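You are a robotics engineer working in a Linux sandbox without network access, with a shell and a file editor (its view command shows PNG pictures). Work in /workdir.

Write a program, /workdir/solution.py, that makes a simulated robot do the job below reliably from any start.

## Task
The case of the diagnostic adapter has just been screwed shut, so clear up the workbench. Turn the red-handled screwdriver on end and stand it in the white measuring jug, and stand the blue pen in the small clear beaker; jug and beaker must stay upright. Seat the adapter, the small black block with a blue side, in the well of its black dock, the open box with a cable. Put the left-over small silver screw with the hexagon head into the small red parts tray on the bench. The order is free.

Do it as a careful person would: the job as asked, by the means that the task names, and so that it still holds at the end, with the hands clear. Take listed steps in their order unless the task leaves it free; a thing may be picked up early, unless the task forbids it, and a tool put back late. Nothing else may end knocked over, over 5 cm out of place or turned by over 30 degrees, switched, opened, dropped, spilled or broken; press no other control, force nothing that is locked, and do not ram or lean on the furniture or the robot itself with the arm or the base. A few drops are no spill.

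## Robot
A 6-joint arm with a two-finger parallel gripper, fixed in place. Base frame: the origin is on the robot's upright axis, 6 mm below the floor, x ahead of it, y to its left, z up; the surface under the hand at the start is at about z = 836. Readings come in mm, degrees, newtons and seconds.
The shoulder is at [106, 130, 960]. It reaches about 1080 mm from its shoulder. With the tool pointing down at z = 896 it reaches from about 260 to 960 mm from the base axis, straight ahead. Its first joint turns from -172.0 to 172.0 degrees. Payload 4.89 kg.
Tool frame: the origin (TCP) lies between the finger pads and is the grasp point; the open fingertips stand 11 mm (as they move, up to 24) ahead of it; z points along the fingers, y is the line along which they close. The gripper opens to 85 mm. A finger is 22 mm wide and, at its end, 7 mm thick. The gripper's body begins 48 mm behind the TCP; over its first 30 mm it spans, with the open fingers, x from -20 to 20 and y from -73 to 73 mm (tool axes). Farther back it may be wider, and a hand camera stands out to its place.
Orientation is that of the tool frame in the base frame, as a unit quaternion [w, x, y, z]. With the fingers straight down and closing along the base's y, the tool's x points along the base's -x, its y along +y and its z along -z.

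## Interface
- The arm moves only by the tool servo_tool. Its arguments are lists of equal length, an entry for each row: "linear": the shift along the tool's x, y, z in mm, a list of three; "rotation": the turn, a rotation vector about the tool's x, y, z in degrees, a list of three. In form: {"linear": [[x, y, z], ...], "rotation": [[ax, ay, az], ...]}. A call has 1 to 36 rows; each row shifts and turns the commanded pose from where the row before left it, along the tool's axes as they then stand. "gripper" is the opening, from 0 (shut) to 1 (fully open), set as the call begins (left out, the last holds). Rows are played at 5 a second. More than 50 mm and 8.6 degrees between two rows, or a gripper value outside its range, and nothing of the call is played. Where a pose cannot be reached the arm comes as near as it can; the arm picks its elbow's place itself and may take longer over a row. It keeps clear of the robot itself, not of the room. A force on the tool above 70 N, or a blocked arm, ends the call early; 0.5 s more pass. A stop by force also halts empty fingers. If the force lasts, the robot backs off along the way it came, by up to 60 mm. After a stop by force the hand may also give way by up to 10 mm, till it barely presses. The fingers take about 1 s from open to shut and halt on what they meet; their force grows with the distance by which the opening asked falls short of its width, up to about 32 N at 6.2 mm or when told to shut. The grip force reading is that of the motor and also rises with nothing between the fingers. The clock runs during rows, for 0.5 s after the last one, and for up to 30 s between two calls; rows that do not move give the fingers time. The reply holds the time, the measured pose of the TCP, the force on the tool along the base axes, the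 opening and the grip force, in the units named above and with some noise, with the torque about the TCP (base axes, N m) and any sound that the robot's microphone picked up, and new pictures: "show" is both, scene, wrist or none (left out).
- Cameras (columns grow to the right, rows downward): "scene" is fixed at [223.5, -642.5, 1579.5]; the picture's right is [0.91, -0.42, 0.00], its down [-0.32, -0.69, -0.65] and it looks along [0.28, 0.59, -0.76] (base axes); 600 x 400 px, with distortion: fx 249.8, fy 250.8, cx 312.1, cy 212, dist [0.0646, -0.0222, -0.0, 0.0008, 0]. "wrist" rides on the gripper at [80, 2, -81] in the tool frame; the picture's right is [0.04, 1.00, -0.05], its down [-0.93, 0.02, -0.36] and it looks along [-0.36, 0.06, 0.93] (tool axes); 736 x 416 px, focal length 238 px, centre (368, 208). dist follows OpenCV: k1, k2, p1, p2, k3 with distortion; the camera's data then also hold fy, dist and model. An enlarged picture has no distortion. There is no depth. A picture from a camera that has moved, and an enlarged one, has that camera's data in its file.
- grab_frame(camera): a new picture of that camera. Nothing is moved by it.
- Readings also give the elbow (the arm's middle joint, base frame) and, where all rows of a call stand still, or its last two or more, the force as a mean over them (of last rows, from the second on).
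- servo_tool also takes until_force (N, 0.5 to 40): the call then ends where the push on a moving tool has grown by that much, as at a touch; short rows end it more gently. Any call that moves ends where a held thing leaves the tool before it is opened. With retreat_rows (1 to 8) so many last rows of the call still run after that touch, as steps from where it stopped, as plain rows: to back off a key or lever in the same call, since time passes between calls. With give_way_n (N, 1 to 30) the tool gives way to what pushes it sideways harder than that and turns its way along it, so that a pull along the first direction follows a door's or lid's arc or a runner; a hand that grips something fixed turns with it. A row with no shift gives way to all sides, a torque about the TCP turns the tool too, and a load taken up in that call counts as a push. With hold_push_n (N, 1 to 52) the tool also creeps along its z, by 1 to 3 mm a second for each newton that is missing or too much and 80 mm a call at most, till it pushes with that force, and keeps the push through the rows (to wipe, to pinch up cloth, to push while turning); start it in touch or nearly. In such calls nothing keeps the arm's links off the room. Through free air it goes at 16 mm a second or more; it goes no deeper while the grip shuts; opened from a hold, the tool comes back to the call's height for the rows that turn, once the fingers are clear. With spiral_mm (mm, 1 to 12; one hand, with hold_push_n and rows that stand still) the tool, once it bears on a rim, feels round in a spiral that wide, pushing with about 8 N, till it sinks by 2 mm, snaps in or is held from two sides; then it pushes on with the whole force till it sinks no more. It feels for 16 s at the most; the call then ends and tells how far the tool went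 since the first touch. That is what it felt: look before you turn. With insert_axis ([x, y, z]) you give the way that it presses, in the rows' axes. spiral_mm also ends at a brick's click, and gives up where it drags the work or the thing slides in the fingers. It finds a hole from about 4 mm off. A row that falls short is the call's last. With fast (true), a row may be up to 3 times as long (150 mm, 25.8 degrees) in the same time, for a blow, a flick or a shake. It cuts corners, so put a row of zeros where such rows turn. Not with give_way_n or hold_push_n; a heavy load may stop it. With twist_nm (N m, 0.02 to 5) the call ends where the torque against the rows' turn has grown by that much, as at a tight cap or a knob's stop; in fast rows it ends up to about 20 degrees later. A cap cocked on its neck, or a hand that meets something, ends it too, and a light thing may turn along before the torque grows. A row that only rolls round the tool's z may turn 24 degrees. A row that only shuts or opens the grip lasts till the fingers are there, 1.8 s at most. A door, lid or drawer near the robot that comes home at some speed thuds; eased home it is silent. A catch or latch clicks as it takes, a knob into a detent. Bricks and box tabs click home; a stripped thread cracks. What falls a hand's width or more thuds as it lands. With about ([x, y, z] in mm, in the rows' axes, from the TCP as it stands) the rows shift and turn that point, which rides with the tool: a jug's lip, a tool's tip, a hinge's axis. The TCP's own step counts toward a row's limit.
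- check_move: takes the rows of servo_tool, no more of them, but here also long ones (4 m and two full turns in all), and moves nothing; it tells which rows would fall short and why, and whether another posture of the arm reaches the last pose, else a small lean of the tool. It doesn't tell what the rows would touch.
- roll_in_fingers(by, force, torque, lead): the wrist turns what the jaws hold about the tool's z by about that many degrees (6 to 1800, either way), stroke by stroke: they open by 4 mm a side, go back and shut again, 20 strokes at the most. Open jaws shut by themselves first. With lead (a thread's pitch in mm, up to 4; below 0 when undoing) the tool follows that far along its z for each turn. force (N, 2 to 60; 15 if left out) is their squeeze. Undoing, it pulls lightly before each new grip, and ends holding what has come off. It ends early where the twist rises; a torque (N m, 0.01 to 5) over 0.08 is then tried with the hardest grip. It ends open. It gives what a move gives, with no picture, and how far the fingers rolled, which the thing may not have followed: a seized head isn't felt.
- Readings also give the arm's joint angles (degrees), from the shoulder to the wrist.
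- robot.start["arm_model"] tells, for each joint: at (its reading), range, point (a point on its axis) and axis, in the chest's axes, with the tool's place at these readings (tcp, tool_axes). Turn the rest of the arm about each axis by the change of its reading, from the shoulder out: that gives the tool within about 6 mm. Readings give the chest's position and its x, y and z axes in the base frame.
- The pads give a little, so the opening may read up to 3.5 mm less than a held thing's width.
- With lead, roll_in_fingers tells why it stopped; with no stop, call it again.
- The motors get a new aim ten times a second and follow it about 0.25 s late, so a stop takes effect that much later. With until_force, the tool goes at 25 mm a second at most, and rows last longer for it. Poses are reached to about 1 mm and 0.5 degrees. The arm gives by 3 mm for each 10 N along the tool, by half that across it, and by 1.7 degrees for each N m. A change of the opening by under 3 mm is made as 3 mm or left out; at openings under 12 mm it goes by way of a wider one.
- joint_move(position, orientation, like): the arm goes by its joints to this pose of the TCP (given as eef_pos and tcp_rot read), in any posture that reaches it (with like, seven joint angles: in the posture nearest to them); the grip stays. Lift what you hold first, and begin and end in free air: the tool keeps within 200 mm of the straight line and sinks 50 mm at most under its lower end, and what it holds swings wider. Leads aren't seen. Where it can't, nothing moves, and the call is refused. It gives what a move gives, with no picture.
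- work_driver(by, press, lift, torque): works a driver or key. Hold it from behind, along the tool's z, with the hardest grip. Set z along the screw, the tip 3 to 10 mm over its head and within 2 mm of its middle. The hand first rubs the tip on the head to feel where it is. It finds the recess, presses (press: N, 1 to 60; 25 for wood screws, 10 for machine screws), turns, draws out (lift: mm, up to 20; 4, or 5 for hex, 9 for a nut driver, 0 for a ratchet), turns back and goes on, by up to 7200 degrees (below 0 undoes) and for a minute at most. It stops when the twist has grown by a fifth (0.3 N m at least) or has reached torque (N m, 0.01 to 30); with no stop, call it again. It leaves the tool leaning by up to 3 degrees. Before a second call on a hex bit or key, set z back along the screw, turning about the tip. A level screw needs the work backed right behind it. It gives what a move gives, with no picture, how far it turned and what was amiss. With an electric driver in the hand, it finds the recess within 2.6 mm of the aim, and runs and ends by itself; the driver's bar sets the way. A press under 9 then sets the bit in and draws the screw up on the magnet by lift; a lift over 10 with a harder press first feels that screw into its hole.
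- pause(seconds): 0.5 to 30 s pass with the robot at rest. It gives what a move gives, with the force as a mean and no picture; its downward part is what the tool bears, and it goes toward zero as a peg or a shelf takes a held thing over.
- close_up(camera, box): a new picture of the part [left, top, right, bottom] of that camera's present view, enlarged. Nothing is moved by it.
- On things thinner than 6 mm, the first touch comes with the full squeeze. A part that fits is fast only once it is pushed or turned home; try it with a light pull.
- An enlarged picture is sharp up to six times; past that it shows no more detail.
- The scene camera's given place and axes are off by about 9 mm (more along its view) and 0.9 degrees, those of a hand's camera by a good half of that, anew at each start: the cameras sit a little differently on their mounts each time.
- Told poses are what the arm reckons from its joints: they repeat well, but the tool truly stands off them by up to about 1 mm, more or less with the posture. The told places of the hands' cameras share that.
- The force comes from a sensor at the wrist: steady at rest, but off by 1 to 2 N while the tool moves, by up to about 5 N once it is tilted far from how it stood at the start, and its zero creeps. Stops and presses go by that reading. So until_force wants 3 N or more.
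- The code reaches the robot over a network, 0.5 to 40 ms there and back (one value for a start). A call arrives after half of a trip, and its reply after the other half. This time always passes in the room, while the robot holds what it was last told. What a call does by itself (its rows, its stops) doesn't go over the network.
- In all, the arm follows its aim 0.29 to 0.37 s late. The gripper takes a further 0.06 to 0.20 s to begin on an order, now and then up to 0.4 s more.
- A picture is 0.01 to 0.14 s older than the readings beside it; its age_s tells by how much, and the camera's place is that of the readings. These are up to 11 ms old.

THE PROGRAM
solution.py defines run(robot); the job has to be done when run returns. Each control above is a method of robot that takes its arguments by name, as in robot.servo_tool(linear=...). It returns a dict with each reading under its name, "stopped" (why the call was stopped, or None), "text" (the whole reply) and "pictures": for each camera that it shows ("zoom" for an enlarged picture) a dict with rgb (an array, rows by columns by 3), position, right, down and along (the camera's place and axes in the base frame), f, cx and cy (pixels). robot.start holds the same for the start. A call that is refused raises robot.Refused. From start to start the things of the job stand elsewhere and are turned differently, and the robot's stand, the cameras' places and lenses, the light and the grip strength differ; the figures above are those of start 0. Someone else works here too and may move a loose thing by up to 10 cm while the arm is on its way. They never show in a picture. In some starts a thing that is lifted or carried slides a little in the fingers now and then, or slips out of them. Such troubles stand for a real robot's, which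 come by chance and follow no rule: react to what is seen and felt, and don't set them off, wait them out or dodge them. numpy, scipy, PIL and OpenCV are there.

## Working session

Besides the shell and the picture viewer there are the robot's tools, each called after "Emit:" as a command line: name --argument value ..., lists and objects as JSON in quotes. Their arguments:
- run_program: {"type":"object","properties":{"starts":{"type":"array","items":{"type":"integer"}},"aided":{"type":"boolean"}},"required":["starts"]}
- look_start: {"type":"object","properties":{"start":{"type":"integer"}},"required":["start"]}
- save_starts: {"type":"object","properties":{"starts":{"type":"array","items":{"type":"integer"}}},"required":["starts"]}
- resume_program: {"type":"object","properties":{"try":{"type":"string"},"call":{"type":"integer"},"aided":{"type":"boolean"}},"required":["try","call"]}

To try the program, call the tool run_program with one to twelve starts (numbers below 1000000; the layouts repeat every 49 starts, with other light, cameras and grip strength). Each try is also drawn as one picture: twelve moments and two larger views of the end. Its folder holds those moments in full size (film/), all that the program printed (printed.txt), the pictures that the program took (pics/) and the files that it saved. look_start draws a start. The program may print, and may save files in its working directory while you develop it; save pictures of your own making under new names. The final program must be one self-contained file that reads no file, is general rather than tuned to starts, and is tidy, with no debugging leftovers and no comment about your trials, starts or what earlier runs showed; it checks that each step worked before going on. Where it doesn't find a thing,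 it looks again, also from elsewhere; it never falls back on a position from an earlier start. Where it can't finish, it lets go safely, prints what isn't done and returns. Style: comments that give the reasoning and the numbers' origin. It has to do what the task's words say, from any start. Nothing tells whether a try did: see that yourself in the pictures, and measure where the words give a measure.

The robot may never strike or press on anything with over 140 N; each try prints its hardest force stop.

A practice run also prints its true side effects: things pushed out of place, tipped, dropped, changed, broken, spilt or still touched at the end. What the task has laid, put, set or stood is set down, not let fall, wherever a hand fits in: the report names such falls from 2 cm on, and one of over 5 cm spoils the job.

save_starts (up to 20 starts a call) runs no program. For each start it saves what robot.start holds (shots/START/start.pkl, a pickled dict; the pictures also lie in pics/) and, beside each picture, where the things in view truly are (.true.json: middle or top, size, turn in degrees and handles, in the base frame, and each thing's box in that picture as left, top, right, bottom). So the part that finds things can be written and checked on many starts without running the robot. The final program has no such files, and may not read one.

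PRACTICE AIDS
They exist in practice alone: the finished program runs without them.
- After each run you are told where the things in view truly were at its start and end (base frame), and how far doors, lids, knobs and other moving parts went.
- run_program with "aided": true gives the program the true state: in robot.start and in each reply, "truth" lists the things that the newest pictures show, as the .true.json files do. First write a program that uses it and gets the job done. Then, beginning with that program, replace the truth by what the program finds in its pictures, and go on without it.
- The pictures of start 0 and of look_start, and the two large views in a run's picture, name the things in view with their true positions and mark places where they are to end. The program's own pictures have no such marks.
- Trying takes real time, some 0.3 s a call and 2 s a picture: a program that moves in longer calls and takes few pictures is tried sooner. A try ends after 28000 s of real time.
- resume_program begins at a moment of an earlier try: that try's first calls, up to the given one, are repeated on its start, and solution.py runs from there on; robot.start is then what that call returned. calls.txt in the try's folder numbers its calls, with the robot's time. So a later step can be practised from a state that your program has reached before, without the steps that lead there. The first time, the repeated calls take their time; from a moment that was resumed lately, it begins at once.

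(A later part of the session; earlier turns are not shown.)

Emit:
run_program --starts '[4]' --aided true

```text
start 4: the program ran to its end; ended at 261 s after 144 calls; force stops 0; side effects: none; picture: runs/024_start4/film.png
truly, at the start (base frame, mm): screwdriver middle [602.0, -110.0, 834.0], turned -78.0 degrees; measuring jug middle [324.0, -287.0, 885.0], turned 63.0 degrees; pen middle [517.0, -239.0, 827.0], turned 64.0 degrees; beaker middle [606.0, -641.0, 860.0], turned 42.0 degrees; diagnostic adapter middle [874.0, -312.0, 847.0], turned 46.0 degrees; adapter dock well top [799.0, -24.0, 831.0], turned 36.0 degrees; adapter dock middle [799.0, -24.0, 838.0], turned 36.0 degrees; eight millimetre bolt middle [430.0, -120.0, 828.0], turned 163.0 degrees; parts tray middle [735.0, 150.0, 837.0], turned -130.0 degrees
truly, at the end (base frame, mm): screwdriver middle [602.0, -110.0, 834.0], turned -78.0 degrees; measuring jug middle [324.0, -287.0, 885.0], turned 63.0 degrees; pen middle [517.0, -239.0, 827.0], turned 64.0 degrees; beaker middle [606.0, -641.0, 860.0], turned 42.0 degrees; diagnostic adapter middle [799.0, -24.0, 857.0], turned -144.0 degrees; adapter dock well top [799.0, -24.0, 831.0], turned 36.0 degrees; adapter dock middle [799.0, -24.0, 838.0], turned 36.0 degrees; eight millimetre bolt middle [430.0, -120.0, 828.0], turned 163.0 degrees; parts tray middle [735.0, 150.0, 837.0], turned -130.0 degrees
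truly, parts that move: computer power key slides from 0 (shut) to 4 (open) mm: -0 at the start, -0 to -0 on the way, -0 at the end; sanitiser pump slides from 0 (shut) to 13 (open) mm: -0 at the start, -0 to -0 on the way, -0 at the end; remote power key slides from 0 (shut) to 4 (open) mm: -0 at the start, -0 to -0 on the way, -0 at the end
Setback: the adapter stood on its end.
Setback: the adapter slipped out of the fingers.
Setback: the adapter lay on its side.
Setback: the adapter slipped out of the fingers.
All four things are seen to be in their places.
```

```bash
cd /workdir && for r in runs/024*; do echo == $r; sed -n '/DROP/,$p' $r/trace.txt | grep -E 'DROP|SETBACK|gap 0|LAY|SEARCH|STOP|MOVED|grasp' | cut -c1-120; done
```

```text
== runs/024_start4
 36  62.5 DROP [-124.   -9.   23.] 90
 52  82.2   grasp w 46 x -13 tilt 48 1.3s
 58  96.4   gap 0 -> 50.4
 59  98.0 SET_DOWN ADAPTER LAY
 70 122.6   grasp w 80 x -0 tilt 32 8.1s
 78 141.5   gap 0 -> 80.4
 79 143.1 SET_DOWN ADAPTER LAY
 80 146.3    STOP: stopped in row 11: the held thing left the tool; the commanded pose is now the measured one
 80 146.3   SETBACK the adapter slipped out of the fingers
 88 158.4   grasp w 80 x -0 tilt 32 7.8s
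 96 176.4   gap 0 -> 80.0
 97 178.0 SET_DOWN ADAPTER LAY
108 203.0   grasp w 46 x -2 tilt 8 0.3s
116 215.3   gap 0 -> 46.0
117 216.7    STOP: stopped in row 5: the held thing left the tool; the commanded pose is now the measured one
117 216.7   SETBACK the adapter slipped out of the fingers
123 224.2   grasp w 46 x -2 tilt 8 0.3s
131 236.5   gap 0 -> 46.0
```

```bash
cd /workdir && cat dev/build.sh && wc -l src/*.py && cat src/10_geometry.py src/20_kinematics.py src/30_views.py
```

```text
#!/bin/bash
# usage: build.sh [extra dev files appended]
cd /workdir; cat src/*.py "$@" > solution.py; python -c "import ast;ast.parse(open('solution.py').read())"
  106 src/10_geometry.py
  105 src/20_kinematics.py
  231 src/30_views.py
  360 src/40_things.py
  118 src/50_arm.py
  230 src/60_room.py
  125 src/70_chores.py
  421 src/80_job.py
 1696 total
import contextlib
import itertools
from dataclasses import dataclass, replace

import cv2
import numpy as np
from scipy.optimize import least_squares
from scipy.sparse.csgraph import dijkstra
from scipy.spatial.transform import Rotation


class Setback(Exception):
    """A step did not work out; the caller looks again and tries anew."""


@contextlib.contextmanager
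def despite_setbacks():
    """Tell of a setback and go on."""
    try:
        yield
    except Setback as setback:
        print(f"Setback: {setback}.")


# --------------------------------------------------------------------------- geometry
# Poses are 4 x 4 matrices in mm; most helpers also take whole stacks of them.

def pose(axes=np.eye(3), origin=np.zeros(3)):
    axes, origin = np.asarray(axes, float), np.asarray(origin, float)
    out = np.zeros(np.broadcast_shapes(axes.shape[:-2], origin.shape[:-1]) + (4, 4))
    out[..., :3, :3], out[..., :3, 3], out[..., 3, 3] = axes, origin, 1
    return out


def vector(x, y, z):
    return np.stack(np.broadcast_arrays(x, y, z), -1).astype(float)


def shift(x=0, y=0, z=0):
    return pose(origin=vector(x, y, z))


def turn(axis, degrees):
    """Rotation about the x, y or z axis."""
    angle = np.radians(degrees)
    i, j = {"x": (1, 2), "y": (2, 0), "z": (0, 1)}[axis]
    out = pose(origin=np.zeros(np.shape(angle) + (3,)))
    out[..., i, i] = out[..., j, j] = np.cos(angle)
    out[..., j, i], out[..., i, j] = np.sin(angle), -np.sin(angle)
    return out


def nudge(six):
    """The pose for a rotation vector in degrees and a shift in mm."""
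    return pose(Rotation.from_rotvec(six[:3], degrees=True).as_matrix(), six[3:])


def inverse(frame):
    back = np.swapaxes(frame[..., :3, :3], -1, -2)
    return pose(back, -(back @ frame[..., :3, 3:])[..., 0])


def apply(frame, points):
    """Points (n x 3) given in a frame, or in each of a stack of frames, as seen from outside."""
    return np.asarray(points, float) @ np.swapaxes(frame[..., :3, :3], -1, -2) + frame[..., None, :3, 3]


def step_between(first, second):
    """Shift (mm) and rotation vector (degrees) that lead from one pose to the other, in the first's axes."""
    step = inverse(first) @ second
    return step[..., :3, 3], Rotation.from_matrix(step[..., :3, :3]).as_rotvec(degrees=True)


def length(vectors):
    return np.linalg.norm(vectors, axis=-1)


def unit(vectors):
    return vectors / length(vectors)[..., None]


def heading_of(direction):
    return np.degrees(np.arctan2(direction[..., 1], direction[..., 0]))


def ramp(value, zero, one):
    """0 at `zero`, 1 at `one`, linear between and flat beyond."""
    return np.clip((value - zero) / (one - zero), 0, 1)


def combinations(*choices):
    """One flat array for each list of choices, together running through all their combinations."""
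    return [grid.ravel() for grid in np.meshgrid(*choices, indexing="ij")]


def best_of(rated):
    """The (score, choice) pair with the highest score."""
    return max(rated, key=lambda pair: pair[0], default=(-np.inf, None))


def distance_to_segment(points, start, end):
    along = end - start
    share = np.clip(((points - start) * along).sum(-1) / (along * along).sum(-1), 0, 1)
    return length(points - start - share[..., None] * along)


# --------------------------------------------------------------------------- the arm's shape

FULL_GAP = 85.0
PAD_HALF_WIDTH = 11.0


def fingertip(gap):
    """How far the fingertips stand ahead of the TCP. They swing on 57.5 mm links: 11 mm open, 24 mm shut."""
    return np.sqrt(57.5 ** 2 - (gap / 2 - 5.5) ** 2) - 33.2


def hand_spheres(gap, camera):
    """Spheres (x, y, z, radius) round the hand in the tool frame; sizes from the data sheet and pictures of it."""
    tip, inner = fingertip(gap), gap / 2
    spheres = []
    for x, side in itertools.product((-7, 7), (-1, 1)):
        spheres += [(x, side * (inner + 4), tip - back, 5) for back in (4, 13, 22, 31)]
        spheres += [(x, side * (inner + 10), tip - 44, 12), (x, side * (inner + 24), tip - 53, 12),
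                    (x, side * 57, -74, 17)]
    spheres += [(0, -14, -92, 33), (0, 14, -92, 33), (-46, 0, -103, 22), (-46, 0, -125, 22), (55, 0, -110, 15),
                (*(camera[:3, 3] - 14 * camera[:3, 2]), 25), (0, 0, -125, 42), (0, 0, -155, 42)]
    return np.array(spheres, float)


def hand_outline(gap):
    """Convex pieces (corner points, tool frame) of the parts of the hand that its own camera sees."""
    tip, inner = fingertip(gap), gap / 2
    profiles = [(11, [(inner, tip), (inner + 8, tip), (inner + 14, tip - 38), (inner, tip - 38)]),
                (20, [(inner, tip - 38), (inner + 32, tip - 44), (72, -80), (30, -90), (5, -76)]),
                (38, [(0, -70), (30, -70), (42, -90), (0, -90)]), (20, [(0, -62), (25, -62), (0, -90)])]
    return [np.array([(x, side * y, z) for x in (-half, half) for y, z in profile], float)
            for half, profile in profiles for side in (-1, 1)]


class Kinematics:
    """Closed-form kinematics of the arm in the posture it starts in: elbow up, wrist not flipped."""

    # The listed third joint is a rigid stand-in.
    REAL = [0, 1, 3, 4, 5, 6]
    # Capsules round the post on the robot's stand and its head, as wide as the controller keeps off them.
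    POST = [(vector(-88, -156, foot), vector(-88, -156, 1800), radius) for foot, radius in ((700, 58), (1560, 137))]

    def __init__(self, start):
        model = start["arm_model"]
        points = np.array(model["point"], float)[self.REAL]
        axes = np.array(model["axis"], float)[self.REAL]
        self.root = points[0] + np.round(start["chest position"])
        self.upper_arm = length(np.cross(points[2] - points[1], axes[1]))
        self.forearm = length(np.cross(points[3] - points[2], axes[1]))
        self.sideways = (points[5] - points[0]) @ axes[1]
        self.wrist = length(np.cross(points[5] - points[4], axes[5]))
        self.tool = (model["tcp"] - points[4]) @ axes[5]
        # Stay 4 degrees off the stops, and away from the stretched elbow and the folded wrist,
        # where small steps of the tool take large ones of the joints.
        self.limits = np.array(model["range"], float)[self.REAL] + [4, -4]
        self.limits[2, 0], self.limits[4] = 10, (20, 155)

    def frames(self, joints):
        """Frames at the shoulder, the elbow, the first wrist joint, the wrist's middle and the TCP."""
        q = np.moveaxis(joints, -1, 0)
        shoulder = pose(origin=self.root) @ turn("z", q[0])
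        elbow = shoulder @ turn("y", q[1]) @ shift(z=self.upper_arm)
        wrist = elbow @ turn("y", q[2]) @ shift(z=self.forearm) @ turn("y", -q[3])
        middle = wrist @ shift(self.wrist, self.sideways)
        tool = middle @ turn("x", 90 - q[4]) @ turn("y", 180) @ turn("z", q[5]) @ shift(z=self.tool)
        return shoulder, elbow, wrist, middle, tool

    def tool_pose(self, joints):
        return self.frames(joints)[-1]

    def joints_for(self, tool):
        """Joint angles for tool poses, and whether they lie within the limits."""
        along = tool[..., :3, 2]
        x, y, z = np.moveaxis(tool[..., :3, 3] - self.tool * along - self.root, -1, 0)
        out = np.sqrt(np.maximum(x * x + y * y - self.sideways ** 2, 0))
        swing = np.arctan2(y, x) - np.arctan2(self.sideways, out)
        pitch = np.arctan2(along[..., 0] * np.cos(swing) + along[..., 1] * np.sin(swing), -along[..., 2])
        roll = np.arcsin(np.clip(along[..., 0] * np.sin(swing) - along[..., 1] * np.cos(swing), -1, 1))
        out, z = out - self.wrist * np.cos(pitch), z - self.wrist * np.sin(pitch)
        a, b = self.upper_arm, self.forearm
        bend = np.arccos(np.clip((out * out + z * z - a * a - b * b) / (2 * a * b), -1, 1))
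        lean = np.arctan2(out, z) - np.arctan2(b * np.sin(bend), a + b * np.cos(bend))
        joints = np.degrees(np.stack([swing, lean, bend, lean + bend + pitch, np.pi / 2 + roll, 0 * roll], -1))
        rest = inverse(self.tool_pose(joints)) @ tool
        joints[..., 5] = heading_of(rest[..., :3, 0])
        within = ((joints >= self.limits[:, 0]) & (joints <= self.limits[:, 1])).all(-1)
        return joints, within & (out > 60)

    def links(self, joints):
        """Capsules (start, end, radius) round the arm's castings, from the base out to the tool flange."""
        shoulder, elbow, wrist, middle, tool = self.frames(joints)

        def at(frame, *point):
            return apply(frame, [point])

        side = self.sideways
        return [(at(shoulder, 0, 0, -170), at(shoulder, 0, 0, 15), 70),
                (at(shoulder, 0, side, 0), at(elbow, 0, side, 0), 62),
                (at(elbow, 0, side + 10, 0), at(elbow, 0, 15, 0), 62),
                (at(elbow, 0, 7, 0), at(wrist, 0, 7, 0), 43),
                (at(wrist, 0, -17, 0), at(wrist, 0, side, 0), 44),
                (at(wrist, -20, side, 0), at(middle, 0, 0, 0), 44),
                (at(tool, 0, 0, -self.tool - 20), at(tool, 0, 0, -180), 44)]


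# --------------------------------------------------------------------------- pictures

# How far the hand's camera is said to sit off its told pose: degrees about, and mm along, its axes.
MOUNT_ERROR = np.array([0.5, 0.5, 0.5, 5, 5, 5])


class View:
    """A picture with its camera's pose, and its colours judged against the wood of the bench."""

    def __init__(self, picture, mount=np.eye(4), hidden=()):
        """mount corrects the camera's told pose; hidden lists convex pieces (base frame) that block the view."""
        self.rgb = picture["rgb"]
        self.told = pose(np.column_stack([picture[k] for k in ("right", "down", "along")]), picture["position"])
        self.pose = self.told @ mount
        self.focal = np.array([picture["f"], picture.get("fy", picture["f"])], float)
        # The camera counts from the picture's corner, arrays from the first pixel's middle.
        self.centre = np.array([picture["cx"], picture["cy"]]) - 0.5
        self.radial = np.array(picture.get("dist", (0, 0)), float)[:2]
        self.size = np.array(self.rgb.shape[1::-1])
        self.open = np.ones(self.rgb.shape[:2], np.float32)
        for piece in hidden:
            self.hide(piece)
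        self._judge_colours()

    @property
    def eye(self):
        return self.pose[:3, 3]

    def project(self, points):
        local = (points - self.eye) @ self.pose[:3, :3]
        flat = local[..., :2] / np.maximum(local[..., 2:], 1)
        square = np.minimum((flat * flat).sum(-1, keepdims=True), 3)
        return self.centre + self.focal * flat * (1 + self.radial[0] * square + self.radial[1] * square ** 2)

    def bearings(self, pixels):
        """Unit rays through pixels, in the camera's own axes."""
        flat = bent = (pixels - self.centre) / self.focal
        for _ in range(5):
            square = (flat * flat).sum(-1, keepdims=True)
            flat = bent / (1 + self.radial[0] * square + self.radial[1] * square ** 2)
        return unit(vector(flat[..., 0], flat[..., 1], 1))

    def tone_at(self, tone, points):
        """A tone at (rows x columns x 3) points, and whether they are in sight."""
        pixels = self.project(points)
        return sample(self.tones[tone], pixels), sample(self.open, pixels) > 0.99

    def outline(self, piece):
        """The polygon that a convex piece covers; what lies less than 5 mm ahead of the lens is cut off."""
        depths = (piece - self.eye) @ self.pose[:3, 2:3] - 5
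        ahead = depths[:, 0] > 0
        if not ahead.any():
            return np.full((1, 1, 2), -1, np.int32)
        near, far = piece[~ahead], piece[ahead, None]
        cuts = far + (near - far) * depths[ahead, None] / (depths[ahead, None] - depths[~ahead])
        pixels = self.project(np.vstack([piece[ahead], cuts.reshape(-1, 3)]))
        # Far corners are drawn in toward the middle, to keep them within the range of the drawing routines.
        pixels /= np.maximum(length(pixels) / 2e4, 1)[:, None]
        return cv2.convexHull(pixels.round().astype(np.int32))

    def hide(self, piece, margin=4):
        """Leave out what a convex piece covers, with a margin in mm for errors in its place."""
        grown = piece[:, None] + margin * np.vstack([np.eye(3), -np.eye(3)])
        cv2.fillConvexPoly(self.open, self.outline(grown.reshape(-1, 3)), 0)

    def _judge_colours(self):
        """Make a map from 0 to 1 for each kind of colour.

        Exposure and white balance change with each picture. In logarithms they are mere offsets,
        so all is measured from the wood, which fills much of every view. On these scales red
        plastic lies at redness 0.65 and more; warmth is 1 for wood, 0 for grey and near -1 for
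        blue; lightness is about 1.2 for paper and -0.7 for black plastic, or 0 where it shines.
        """
        smooth = cv2.GaussianBlur(self.rgb.astype(np.float32), (0, 0), 0.7) + 6
        r, g, b = cv2.split(np.log(smooth))
        redness, warmth, lightness = r - g, r - b, np.log(cv2.cvtColor(smooth, cv2.COLOR_RGB2GRAY))
        wood = (self.open > 0) & (abs(redness - 0.5) < 0.33) & (abs(g - b - 0.48) < 0.38) & (lightness > 3.5)
        # With no wood in the picture, its usual colour has to do.
        of_wood = ([np.median(scale[wood]) for scale in (redness, warmth, lightness)] if wood.mean() > 0.02
                   else (0.5, 1.0, np.median(lightness) - 0.3))
        self.redness, self.lightness = redness - of_wood[0], lightness - of_wood[2]
        self.warmth = warmth / max(of_wood[1], 0.3)
        red, plain = ramp(self.redness, 0.22, 0.52), ramp(self.warmth, 0.7, 0.3)
        # Black plastic that mirrors the wood is nearly as warm as it; wood in shadow is warmer still.
        mirroring = ramp(self.lightness, -0.6, -1.0) * ramp(self.warmth, 1.2, 0.7) * (1 - red)
        dark = np.maximum(plain * ramp(self.lightness, 0.45, 0.05), mirroring)
        self.tones = {"red": red, "blue": ramp(self.warmth, 0.0, -0.5), "plain": plain, "dark": dark,
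                      "gold": ramp(self.warmth, 0.3, 0.6) * ramp(self.lightness, -0.7, -0.2),
                      "steel": ramp(self.warmth, 0.7, -0.1),
                      "black": ramp(self.lightness, -0.4, -0.9) * dark,
                      "pale": plain * ramp(self.lightness, -0.35, 0.05),
                      "milky": ramp(self.warmth, 0.85, 0.35) * ramp(self.lightness, -0.35, 0.05),
                      "tan": (1 - plain) * ramp(self.lightness - self.redness, 0.35, 0.7),
                      "wood": ramp(abs(self.redness), 0.32, 0.2) * (1 - np.maximum(plain, dark))}


def sample(image, pixels):
    """An image's values at (rows x columns x 2) pixel positions; 0 outside it."""
    return cv2.remap(image, pixels.astype(np.float32), None, cv2.INTER_LINEAR)


def landmarks(view):
    """Rays to a picture's SIFT points, and their descriptors."""
    finder = cv2.SIFT_create(nfeatures=1500, contrastThreshold=0.02, enable_precise_upscale=True)
    spots, looks = finder.detectAndCompute(cv2.cvtColor(view.rgb, cv2.COLOR_RGB2GRAY), view.open.astype(np.uint8))
    if len(spots) < 2:
        raise Setback("a picture shows nothing to go by")
    return view.bearings(np.array([spot.pt for spot in spots])), np.sqrt(looks / looks.sum(1, keepdims=True))


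def calibrate(views, rough_height):
    """Find how the hand's camera truly sits, and the bench's height, from several of its pictures.

    Two rays to the same landmark have to meet. The mount that makes them meet best is the true
    one, and the level on which most of them then meet is the bench's top.
    """
    marks = [landmarks(view) for view in views]
    pairs = [(i, j, marks[i][0][best.queryIdx], marks[j][0][best.trainIdx])
             for i, j in itertools.combinations(range(len(views)), 2)
             for best, second in cv2.BFMatcher().knnMatch(marks[i][1], marks[j][1], k=2)
             if best.distance < 0.8 * second.distance]
    if len(pairs) < 100:
        raise Setback("too few landmarks to calibrate the hand's camera")
    first, second, first_rays, second_rays = map(np.array, zip(*pairs))
    told = np.array([view.told for view in views])

    def meet(error):
        """By how many pixels the rays miss each other, where they meet, and whether that can be trusted."""
        cameras = told @ nudge(error)
        a = (cameras[first, :3, :3] @ first_rays[..., None])[..., 0]
        b = (cameras[second, :3, :3] @ second_rays[..., None])[..., 0]
        base, across = cameras[second, :3, 3] - cameras[first, :3, 3], np.cross(a, b)
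        sine = length(across) + 1e-9
        far_a, far_b = ((np.cross(base, ray) * across).sum(1) / sine ** 2 for ray in (b, a))
        miss = (base * across).sum(1) / sine / (np.hypot(far_a, far_b) + 1) * views[0].focal[0]
        sound = (np.minimum(far_a, far_b) > 200) & (np.maximum(far_a, far_b) < 1600) & (sine > 0.15)
        return miss, cameras[first, :3, 3] + a * far_a[:, None], sound

    error = np.zeros(6)
    # The told pose is good to some 10 pixels; SIFT places a point to about 0.3.
    for gate, loss in ((12, "soft_l1"), (2, "cauchy")):
        miss, _, sound = meet(error)
        kept = sound & (abs(miss) < gate)
        error = least_squares(lambda e: np.r_[meet(e)[0][kept], 0.3 * e / MOUNT_ERROR], error,
                              loss=loss, f_scale=0.3).x
    miss, points, sound = meet(error)
    heights = points[sound & (abs(miss) < 0.6), 2]
    levels = rough_height + np.arange(-40, 40, 0.25)
    votes = np.exp(-0.5 * ((heights[:, None] - levels) / 1.5) ** 2).sum(0)
    return nudge(error), levels[votes.argmax()]


class Plan:
    """A level grid of square cells onto which pictures are projected; rows run along its frame's x."""

    def __init__(self, frame, low, high, cell):
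        self.frame, self.low, self.cell = frame, np.array(low, float), cell
        x, y = np.meshgrid(*(np.arange(a, b, cell) for a, b in zip(low, high)), indexing="ij")
        self.shape = x.shape
        self.points = apply(frame, vector(x, y, 0))

    def cells(self, points):
        """Column and row of base-frame points."""
        local = (points - self.frame[:3, 3]) @ self.frame[:3, :2]
        return ((local - self.low) / self.cell)[..., ::-1]

    def place(self, cells):
        """Base-frame points of (column, row) positions."""
        local = np.asarray(cells, float)[..., ::-1] * self.cell + self.low
        return local @ self.frame[:3, :2].T + self.frame[:3, 3]

    def layers(self, views, tone, height=0):
        """For each view: a tone at this height above the cells, and whether the view shows that point."""
        values, shown = zip(*(view.tone_at(tone, self.points + [0, 0, height]) for view in views))
        return np.array(values), np.array(shown)

    def mean(self, views, tone, height=0):
        values, shown = self.layers(views, tone, height)
        return (values * shown).sum(0) / np.maximum(shown.sum(0), 1).astype(np.float32)

    def most(self, views, tone, height=0):
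        values, shown = self.layers(views, tone, height)
        return (values * shown).max(0)

    def footprint(self, pieces, margin=0):
        mask = np.zeros(self.shape, np.uint8)
        for piece in pieces:
            cv2.fillConvexPoly(mask, cv2.convexHull(self.cells(piece).round().astype(np.int32)), 1)
        return cv2.dilate(mask, disc(margin / self.cell)) > 0


def disc(radius):
    return cv2.getStructuringElement(cv2.MORPH_ELLIPSE, (2 * round(radius) + 1,) * 2)


def blobs(mask):
    """The (column, row) positions in each connected patch of a mask, largest first."""
    count, labels, boxes, _ = cv2.connectedComponentsWithStats(mask.astype(np.uint8))
    patches = [np.argwhere(labels[y:y + h, x:x + w] == k)[:, ::-1] + (x, y)
               for k, (x, y, w, h, _) in zip(range(count), boxes) if k]
    return sorted((patch.astype(np.float32) for patch in patches), key=len, reverse=True)


BENCH = np.array([730.0, 1600.0])


def find_bench(views, height):
    """The bench's frame: its origin at the top's front right corner, x toward the wall.

    The top is the rectangle of its size that takes in the most wood and the least of anything else.
    """
    cell = 6
    plan = Plan(shift(z=height), (-900, -1500), (2100, 1500), cell)
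    wood, shown = plan.layers(views, "wood")
    # Things cover much of the top, so what is not wood counts little against it.
    votes = (((wood - 0.15) * shown).sum(0) / (shown.sum(0) + 0.5)).astype(np.float32)
    window = tuple((BENCH[::-1] / cell).round().astype(int))

    def best_at(heading):
        turned = Plan(turn("z", heading) @ shift(z=height), (0, -1500), (1400, 1500), cell)
        sums = cv2.blur(sample(votes, plan.cells(turned.points)), window, borderType=cv2.BORDER_CONSTANT)
        # Where an end is out of sight, a whole stretch of places does equally well; take its middle.
        return sums.max(), heading, turned.place(np.argwhere(sums > sums.max() - 1e-4).mean(0)[::-1])

    rough = max(map(best_at, np.arange(-75, 76, 5)), key=lambda match: match[0])[1]
    score, heading, middle = max(map(best_at, rough + np.arange(-4, 4.1, 0.25)), key=lambda match: match[0])
    if score < 0.04:
        raise Setback("no bench in sight")
    return shift(*middle) @ turn("z", heading) @ shift(*-BENCH / 2)
```

```bash
cd /workdir && cat src/40_things.py
```

```text
# --------------------------------------------------------------------------- the things

def block(size, rounding=0, middle=(0, 0, 0)):
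    """Corner points of a box with rounded edges."""
    corners = np.array(list(itertools.product((-1, 1), repeat=3)))
    bulges = unit(np.array(list(itertools.product((0, 1), repeat=3))[1:], float)) if rounding else np.zeros((1, 3))
    return (corners[:, None] * (np.array(size) / 2 - rounding + rounding * bulges)).reshape(-1, 3) + middle


def turned_part(*profile, sides=24):
    """Points of a body that is round about z, from (z, radius) pairs."""
    angles = np.arange(sides) * 2 * np.pi / sides
    return np.vstack([vector(radius * np.cos(angles), radius * np.sin(angles), z) for z, radius in profile])


def rod_part(*profile):
    """The same, round about x."""
    return turned_part(*profile, sides=12)[:, ::-1]


def walls(long, wide, high, thick):
    """The four walls of an open box."""
    return [wall for side in (-0.5, 0.5) for wall in (block((long, thick, high), 0, (0, side * (wide - thick), 0)),
                                                      block((thick, wide, high), 0, (side * (long - thick), 0, 0)))]


@dataclass(eq=False)
class Kind:
    """A thing's shape: convex parts (tone, points) about its middle, x along it and z up as it rests.

    The first part is the one searched for. A part with no tone is only something to keep clear of.
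    """
    name: str
    parts: list
    symmetry: int  # it looks the same after so many degrees; 0 if it is round
    least_score: float = 0.5  # a match below this is taken for something else
    hollow: list = None  # the pieces to keep clear of, if there is room inside it
    spur: list = None  # points on a white handle or spout, which alone tells which way it is turned

    @property
    def pieces(self):
        return [points for _, points in self.parts]

    @property
    def points(self):
        return np.vstack(self.pieces)

    @property
    def rest(self):
        """The height of its middle above what it rests on."""
        return -self.points[:, 2].min()

    @property
    def size(self):
        return np.ptp(self.points, axis=0)


# Sizes in mm, as measured on the things. Rods have their point at +x.
SCREWDRIVER = Kind("screwdriver", [("red", rod_part((-100, 6), (-92, 12), (-40, 12), (-20, 9), (-6, 10.5), (-3, 6.5))),
                                   ("pale", rod_part((0, 3), (100, 3)))], 360)
PEN = Kind("pen", [("blue", rod_part((-69, 4.5), (53, 4.5), (69, 0.8)))], 360)
SCREW = Kind("screw", [("pale", rod_part((-17.5, 4), (17.5, 4))),
                       ("pale", rod_part((-17.5, 6.5), (-12, 6.5)))], 360, 0.55)
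ADAPTER = Kind("adapter", [("dark", block((80, 46, 50), 7))], 180)
DOCK = Kind("dock", [("dark", np.vstack([block((112, 78, 32)), block((120, 85, 9), 3, (0, 0, -11.5))])),
                     *[("gold", block((10, 10, 0), 0, (x, 0, -6))) for x in (-12, 12)]], 180, 0.38,
            hollow=walls(114, 80, 32, 13))
TRAY = Kind("tray", [("red", (turned_part((-15, 12), (15, 18), sides=12) + block((164, 94, 0))[::2, None])
                      .reshape(-1, 3))], 180, hollow=walls(200, 130, 30, 9))
JUG = Kind("jug", [("plain", turned_part((-62.5, 41), (62.5, 47))), (None, block((46, 14, 90), 0, (67, 0, 5)))], 0,
           spur=[(60, 0, 42), (72, 0, 42), (83, 0, 35), (82, 0, 20), (80, 0, 0), (76, 0, -20)])
BEAKER = Kind("beaker", [("milky", turned_part((-37.5, 25), (37.5, 29)))], 0)
COMPUTER = Kind("computer", [("black", block((200, 115, 320), 10))], 180)
BOTTLE = Kind("pump bottle", [("pale", block((75, 60, 140), 12, (0, 0, -28))), (None, turned_part((42, 19), (98, 19))),
                              (None, block((22, 68, 30), 0, (0, -34, 79)))], 180, 0.6,
              spur=[(0, y, 87) for y in (-25, -35, -45, -52)])
REMOTE = Kind("remote control", [("dark", block((160, 44, 17), 5))], 180)
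STAMP = Kind("stamp", [("tan", turned_part((14, 8), (20, 13), (26, 14), (32, 13), (39, 6))),
                       (None, turned_part((-39, 31), (-12, 31)))], 0, 0.3)
RODS = (PEN, SCREWDRIVER)

# How far these floors lie above the bench.
VESSEL_FLOOR, WELL_FLOOR, TRAY_FLOOR = 6.0, 10.0, 4.0

# How far a pose may be off: degrees about and mm along the axes of a frame at the thing.
ON_BENCH = np.array([0, 0, 30, 30, 30, 0])
ANYHOW = np.array([20, 20, 20, 20, 20, 20])


def outline_points(view, piece, count):
    """Points spread evenly round the outline of a convex piece, and the outward normals there in the picture."""
    pixels = view.project(piece)
    ring = cv2.convexHull(pixels.astype(np.float32), returnPoints=False)[:, 0]
    after = np.roll(ring, -1)
    spans = length(piece[after] - piece[ring])
    marks = (np.arange(count) + 0.5) / count * spans.sum()
    edge = np.searchsorted(np.cumsum(spans), marks)
    share = (1 + (marks - np.cumsum(spans)[edge]) / spans[edge])[:, None]
    along = unit(pixels[after[edge]] - pixels[ring[edge]] + 1e-9)
    return piece[ring[edge]] * (1 - share) + piece[after[edge]] * share, along[:, ::-1] * (1, -1)


def crossings(kind, place, views, offsets):
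    """Run across a thing's expected outlines, at offsets in mm outward.

    Gives for each view and part: the view, the outline's points and normals where it is in
    sight, the pixels to a mm there, the tones met, and how many points there are in all.
    """
    for view, (tone, points) in itertools.product(views, kind.parts):
        piece = apply(place, points)
        if tone is None or ((piece - view.eye) @ view.pose[:3, 2]).min() < 10:
            continue
        count = 90 if points is kind.parts[0][1] else min(40, round(length(np.ptp(points, axis=0))))
        rim, normals = outline_points(view, piece, count)
        scale = view.focal[0] / ((rim - view.eye) @ view.pose[:3, 2])
        pixels = view.project(rim)[:, None] + (normals * scale[:, None])[:, None] * offsets[:, None]
        shown = sample(view.open, pixels).min(1) > 0.99
        if shown.any():
            yield view, rim[shown], normals[shown], scale[shown], sample(view.tones[tone], pixels[shown]), count


def agreement(kind, place, views):
    """From 0 to 1: how much of the outline has the thing's tone inside and not outside.

    Where the background has that tone as well, nothing can be told; that earns a little.
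    """
    earned, share = [], 0
    for *_, tones, count in crossings(kind, place, views, np.array([-4, -3, -2, 3, 4.5])):
        inside, outside = tones[:, :3].max(1), tones[:, 3:].min(1)
        earned.append(inside * (1 - 0.7 * outside))
        share += len(tones) / count
    return float(np.concatenate(earned).mean() * ramp(share, 0.1, 0.4)) if earned else 0.0


def fit(kind, place, views, play=ON_BENCH, pivot=None, reaches=(10, 7, 5, 3, 3, 2)):
    """Move a thing's pose within its play (about a pivot, else level at its middle) till its outline lies on edges."""
    pivot = shift(*place[:3, 3]) if pivot is None else pivot
    motions, total = np.diag(play)[play > 0], 0

    def moved(amounts):
        return pivot @ nudge(amounts @ motions) @ inverse(pivot)

    for reach in reaches:
        offsets = np.linspace(-1.5 * reach, 1.5 * reach, 37)
        trials = [moved(amounts) for amounts in 0.01 * np.eye(len(motions))]
        rows = []
        for view, rim, normals, scale, tones, _ in crossings(kind, place, views, offsets):
            # The edge is where the tone drops most from the 6 samples inside to the 6 outside.
            sums = np.cumsum(np.pad(tones, ((0, 0), (1, 0))), 1)
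            drops = (sums[:, 6:-7] - sums[:, :-13] - sums[:, 13:] + sums[:, 7:-6]) / 6
            drops *= 1 - 0.15 * (offsets[6:-6] / reach) ** 2
            pixels = view.project(rim)
            slopes = [((view.project(apply(trial, rim)) - pixels) * normals).sum(1) / scale / 0.01 for trial in trials]
            rows.append(np.column_stack([*slopes, offsets[6:-6][drops.argmax(1)], ramp(drops.max(1), 0.08, 0.5)]))
        if not rows:
            break
        rows = np.vstack(rows)
        slopes, misses, strengths = rows[:, :-2], rows[:, -2], rows[:, -1]
        amounts = np.zeros(len(motions))
        for _ in range(4):
            weights = strengths / (1 + ((misses - slopes @ amounts) / (0.4 * reach)) ** 2)
            amounts = np.linalg.solve(slopes.T * weights @ slopes + np.eye(len(motions)),
                                      slopes.T * weights @ misses - total)
        place, pivot, total = moved(amounts) @ place, moved(amounts) @ pivot, total + amounts
    return place


def likely_places(kind, views, plan):
    """The poses on a plan where a patch of the thing's tone has the footprint of its first part."""
    tone, points = kind.parts[0]
    low, high = points.min(0), points.max(0)
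    # Only on the footprint do the views show the tone both near the part's foot and near its top.
    shares = (0.5,) if high[2] - low[2] < 28 else (0.15, 0.5, 0.85)
    heights = kind.rest + low[2] + np.array(shares) * (high[2] - low[2])
    solid = np.min([plan.mean(views, tone, height) for height in heights], 0) ** 1.5
    middle = (low + high) / 2 * (1, 1, 0)
    half = plan.cell * (np.ceil((length(high - low) / 2 + 12) / plan.cell) + 0.01)
    stencil = Plan(np.eye(4), (-half, -half), (half, half), plan.cell)
    # Step by the angle at which the ends move by half the part's width.
    headings = np.arange(0, 180, min(15, 57 * (high - low)[1] / (high - low)[0]) if kind.symmetry else 180)
    best, best_heading = np.full(plan.shape, -1, np.float32), np.zeros(plan.shape)
    for heading in headings:
        piece = [apply(turn("z", heading), points - middle)]
        inner = stencil.footprint(piece)
        ring = stencil.footprint(piece, 10) & ~inner
        match = cv2.filter2D(solid, -1, inner / inner.sum() - 0.8 * ring / ring.sum())
        best_heading[match > best], best = heading, np.maximum(best, match)
    for _ in range(20):
        _, match, _, cell = cv2.minMaxLoc(best)
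        if match < 0.1:
            return
        cv2.circle(best, cell, round(0.5 * (high - low)[0] / plan.cell), -1, cv2.FILLED)
        for flip in {0: (0,), 180: (0, 90), 360: (0, 180)}[kind.symmetry]:
            yield (pose(plan.frame[:3, :3], plan.place(cell)) @ turn("z", best_heading[cell[::-1]] + flip)
                   @ shift(*-middle[:2], kind.rest))


def screw_matches(views, plan):
    """The screw mirrors what is round it, so it has no true outline: rate each lone silver streak by its size."""
    silver, grey = (plan.mean(views, tone, 10) for tone in ("pale", "steel"))
    witnesses = plan.layers(views, "pale", 10)[1].sum(0)
    # A sheen on the wood is grey too, so try several levels of grey.
    for level in (0.15, 0.3, 0.45, 0.6, 0.72):
        streaks = cv2.morphologyEx((grey > level).astype(np.uint8), cv2.MORPH_CLOSE, disc(2 / plan.cell))
        alone = cv2.blur((witnesses > 0) * ramp(max(level, 0.3) - grey, 0, 0.2), (round(50 / plan.cell),) * 2)
        for patch in blobs(streaks):
            if not 80 < len(patch) * plan.cell ** 2 < 600:
                continue
            points, cells = plan.place(patch), tuple(patch.T[::-1].astype(int))
            along = np.linalg.svd(points - points.mean(0), full_matrices=False)[2][0]
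            axes = turn("z", heading_of(along))
            x, y, z = apply(inverse(axes), points).T
            long, wide, middle = np.ptp(x) + plan.cell, np.ptp(y) + plan.cell, (x.min() + x.max()) / 2
            score = (ramp(abs(long - 35), 14, 3) * ramp(wide, 22, 16) * ramp(np.percentile(silver[cells], 75), 0.1, 0.9)
                     * ramp(alone[cells].mean(), 0.2, 0.75) * ramp(witnesses[cells].mean() / len(views), 0, 0.5))
            # The head makes its end the heavier one.
            yield float(score), axes @ shift(middle, y.mean(), z[0] + SCREW.rest) @ turn("z", 180 * (x.mean() > middle))


def with_spur_found(kind, place, views):
    """A thing's pose, turned so that its handle or spout is where the views show something white and narrow."""
    headings = np.arange(0, 360, 5)
    poses = place @ turn("z", headings)
    spurs, body = apply(poses, kind.spur), apply(place, kind.pieces[0] * (1.06, 1.06, 1))
    white, total = np.full(len(poses), 0.8), np.full(len(poses), 2.0)
    for view in views:
        shown = sample(cv2.fillConvexPoly(view.open.copy(), view.outline(body), 0), view.project(spurs))
        white += (shown * sample(view.tones["plain"] * ramp(view.lightness, -0.35, 1.2), view.project(spurs))).sum(1)
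        total += shown.sum(1)
    scores = white / total - 0.4 * (np.roll(white / total, 4) + np.roll(white / total, -4))
    return poses[np.argmax(np.where((headings + 5) % (kind.symmetry or 5) <= 10, scores, -np.inf))]


def run_along(rod, place, views, reach):
    """Slide a rod's pose along itself to where its first part covers the most of its tone; give that share too."""
    tone, points = rod.parts[0]
    x, y = combinations(np.arange(points[0, 0], points[-1, 0]) + 0.5, np.linspace(-1, 1, 10))
    radii = np.interp(x, points[:, 0], length(points[:, 1:]))
    slides = np.arange(-reach, reach + 1)
    poses, shares = place @ shift(slides), -1e-4 * abs(slides)
    for view in views:
        values, shown = view.tone_at(tone, apply(poses, vector(x, y * radii, 0)))
        shares += np.where(shown, values, 0.5) @ radii / radii.sum() / len(views)
    return shares.max(), poses[shares.argmax()]


def with_ends_found(rod, place, views):
    """A rod's pose with its ends put right; they are too little of its outline for a fit to tell them apart."""
    middle = rod.pieces[0][[0, -1], 0].mean()
    both_ways = [run_along(rod, way, views, 20) for way in (place, place @ shift(2 * middle) @ turn("z", 180))]
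    place = best_of((4 * share + agreement(rod, way, views), way) for share, way in both_ways)[1]
    return fit(rod, place, views, reaches=(3, 3, 2))


def as_fallen(kind, place, views):
    """The pose of a rod that may have come to lie across other things, from a guess that has it flat."""
    free = fit(kind, place, views, ANYHOW, reaches=(20, 20, 14, 10, 7, 5, 3, 3, 2))
    dip = np.degrees(np.arcsin(-free[2, 0]))
    # Less than 5 mm is within the error of the fit; steeper than 40 degrees it would stand, not lie.
    if free[2, 3] - place[2, 3] < 5 or abs(dip) > 40:
        return place
    return shift(*free[:3, 3]) @ turn("z", heading_of(free[:3, 0])) @ turn("y", dip)


def as_upended(kind, place, views):
    """The pose of a block that may have tumbled onto its end, from a guess that has it flat."""
    upended = place @ shift(z=kind.size[0] / 2 - kind.rest) @ turn("y", 90)
    return fit(kind, upended, views, reaches=(20, 14, 10, 7, 5, 3, 3, 2))


def find(kind, views, plan, possible, guess=None, fallen=False):
    """The score and pose of the best match for a thing that rests on a plan, among those that are `possible`."""
    if kind is SCREW:
        matches = screw_matches(views, plan)
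    else:
        likely = itertools.islice((place for place in likely_places(kind, views, plan) if possible(place)), 8)
        # The taller a thing is, the more of the bench it hides, and the farther off the first guess is.
        reaches = [reach for reach in (40, 30, 20, 14) if reach <= kind.rest / 4] + [10, 7, 5, 3, 3, 2]
        places = [fit(kind, place, views, reaches=reaches) for place in likely]
        if fallen and kind in RODS:
            places += [as_fallen(kind, place, views) for place in places]
        if fallen and kind is ADAPTER:
            places += [as_upended(kind, place @ turn("z", heading), views) for place in places for heading in (0, 45)]
        matches = [(agreement(kind, place, views), place) for place in places]
        if guess is not None:
            # In a near tie the thing is taken to be where it was.
            place = fit(kind, guess, views, reaches=reaches)
            matches.append((1.04 * agreement(kind, place, views), place))
    score, place = best_of(match for match in matches if possible(match[1]))
    if place is not None and kind.spur:
        place = with_spur_found(kind, place, views)
    if place is not None and kind in RODS:
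        place = with_ends_found(kind, place, views)
    return score, place


def label_offset(place, view):
    """How far from the middle of the adapter's top a view shows its white lettering (x, y); NaN if not at all."""
    x, y = np.meshgrid(np.arange(-32, 32.1, 0.5), np.arange(-16, 16.1, 0.5))
    top = place @ shift(z=ADAPTER.rest)
    pixels = view.project(apply(top, vector(x, y, 0)))
    lightness = sample(view.lightness, pixels)
    case, white = np.percentile(lightness, (50, 96))
    letters = (lightness > (case + 2 * white) / 3) & (sample(view.tones["pale"] - view.tones["blue"], pixels) > 0.5)
    # The letters cover about an eighth of this patch.
    if unit(view.eye - top[:3, 3]) @ top[:3, 2] < 0.25 or white - case < 0.5 or not 0.05 < letters.mean() < 0.25:
        return np.full(2, np.nan)
    return np.array([np.percentile(axis[letters], (3, 97)).mean() for axis in (x, y)])


def find_on_dock(dock, views):
    """The adapter's pose if it has fallen onto its dock, else None. Black on black, it shows no outline there."""
    plan = Plan(dock @ shift(z=DOCK.rest + ADAPTER.size[2]), (-80, -65), (80, 65), 0.5)
    # If it stands on the rim, the thin bright strokes of its 31 x 11 mm label meet at this height.
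    strokes = np.min([cv2.morphologyEx(sample(view.lightness, view.project(plan.points)), cv2.MORPH_TOPHAT, disc(7))
                      for view in views], 0) * plan.layers(views, "pale")[0].min(0)
    for patch in blobs(cv2.morphologyEx((strokes > 0.3).astype(np.uint8), cv2.MORPH_CLOSE, disc(6))):
        points = plan.place(patch)
        _, spreads, axes = np.linalg.svd(points - points.mean(0), full_matrices=False)
        if length(spreads[:2] * np.sqrt(12 / len(points)) - (31, 11)) < 6:
            return shift(*points.mean(0) - (0, 0, ADAPTER.rest)) @ turn("z", heading_of(axes[0]))
    # The contacts make up 0.6 of this patch. If they are hidden, it is wedged in the well, near its middle.
    floor = Plan(dock @ shift(z=WELL_FLOOR - DOCK.rest), (-17, -5), (17, 5), 1)
    return dock @ shift(z=DOCK.rest + 6) if floor.most(views, "gold").mean() < 0.3 else None


def slid_in_hand(rod, end, pads, before, after):
    """How a held rod has moved between two close-ups of one end of its coloured part; all in the tool frame.

    Between the pads it can only swing and slide. The camera is in the plane in which it does
    so, and tells the two apart by how wide the rod looks.
    """
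    tone, half = rod.parts[0][0], rod.rest + 3
    marks = np.random.default_rng(0).uniform((-36, -half, 0), (10, half, 0), (1500, 3))
    shape = before.tone_at(tone, apply(end, marks)[None])[0][0] - 0.5
    swing, slide = combinations(np.arange(-25, 26), np.arange(-18, 19))
    ends = pads @ turn("y", swing) @ inverse(pads) @ end @ shift(slide)
    scores = after.tone_at(tone, apply(ends, marks))[0] @ shape
    # In a near tie, as against a background of its own colour, it is taken to have stayed.
    return ends[np.argmax(scores - 0.7 * np.hypot(swing, slide))] @ inverse(end)


def find_standing(rod, vessel, at, views):
    """The score and pose of a rod that has its point on the floor of a vessel and leans on its rim."""
    foot, mouth = (length(vessel.pieces[0][k, :2]) - 3 for k in (0, -1))
    out, around, bearing = combinations((0.1, 0.4, 0.7, 0.95), np.arange(0, 360, 20), np.arange(0, 360, 5))
    tips = (at @ turn("z", around) @ shift(out * foot, 0, VESSEL_FLOOR - vessel.rest))[:, :3, 3]
    ups = unit((at @ turn("z", bearing) @ shift(mouth - rod.rest, 0, vessel.rest))[:, :3, 3] - tips)
    # Its colour has to show from the rim up to its end, and not beyond.
    marks = tips[:, None] + ups[:, None] * (rod.size[0] + np.array([-60, -46, -32, -20, -9, 22]))[:, None]
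    scores = []
    for view in views:
        values, shown = view.tone_at(rod.parts[0][0], marks)
        scores.append((values * shown) @ (0.2, 0.2, 0.2, 0.2, 0.2, -0.1))
    scores = np.min(scores, 0)
    tip, up = tips[scores.argmax()], ups[scores.argmax()]
    leaning = turn("z", heading_of(up)) @ turn("y", 90 + np.degrees(np.arccos(up[2])))
    return scores.max(), shift(*tip) @ leaning @ shift(-rod.size[0] / 2)
```

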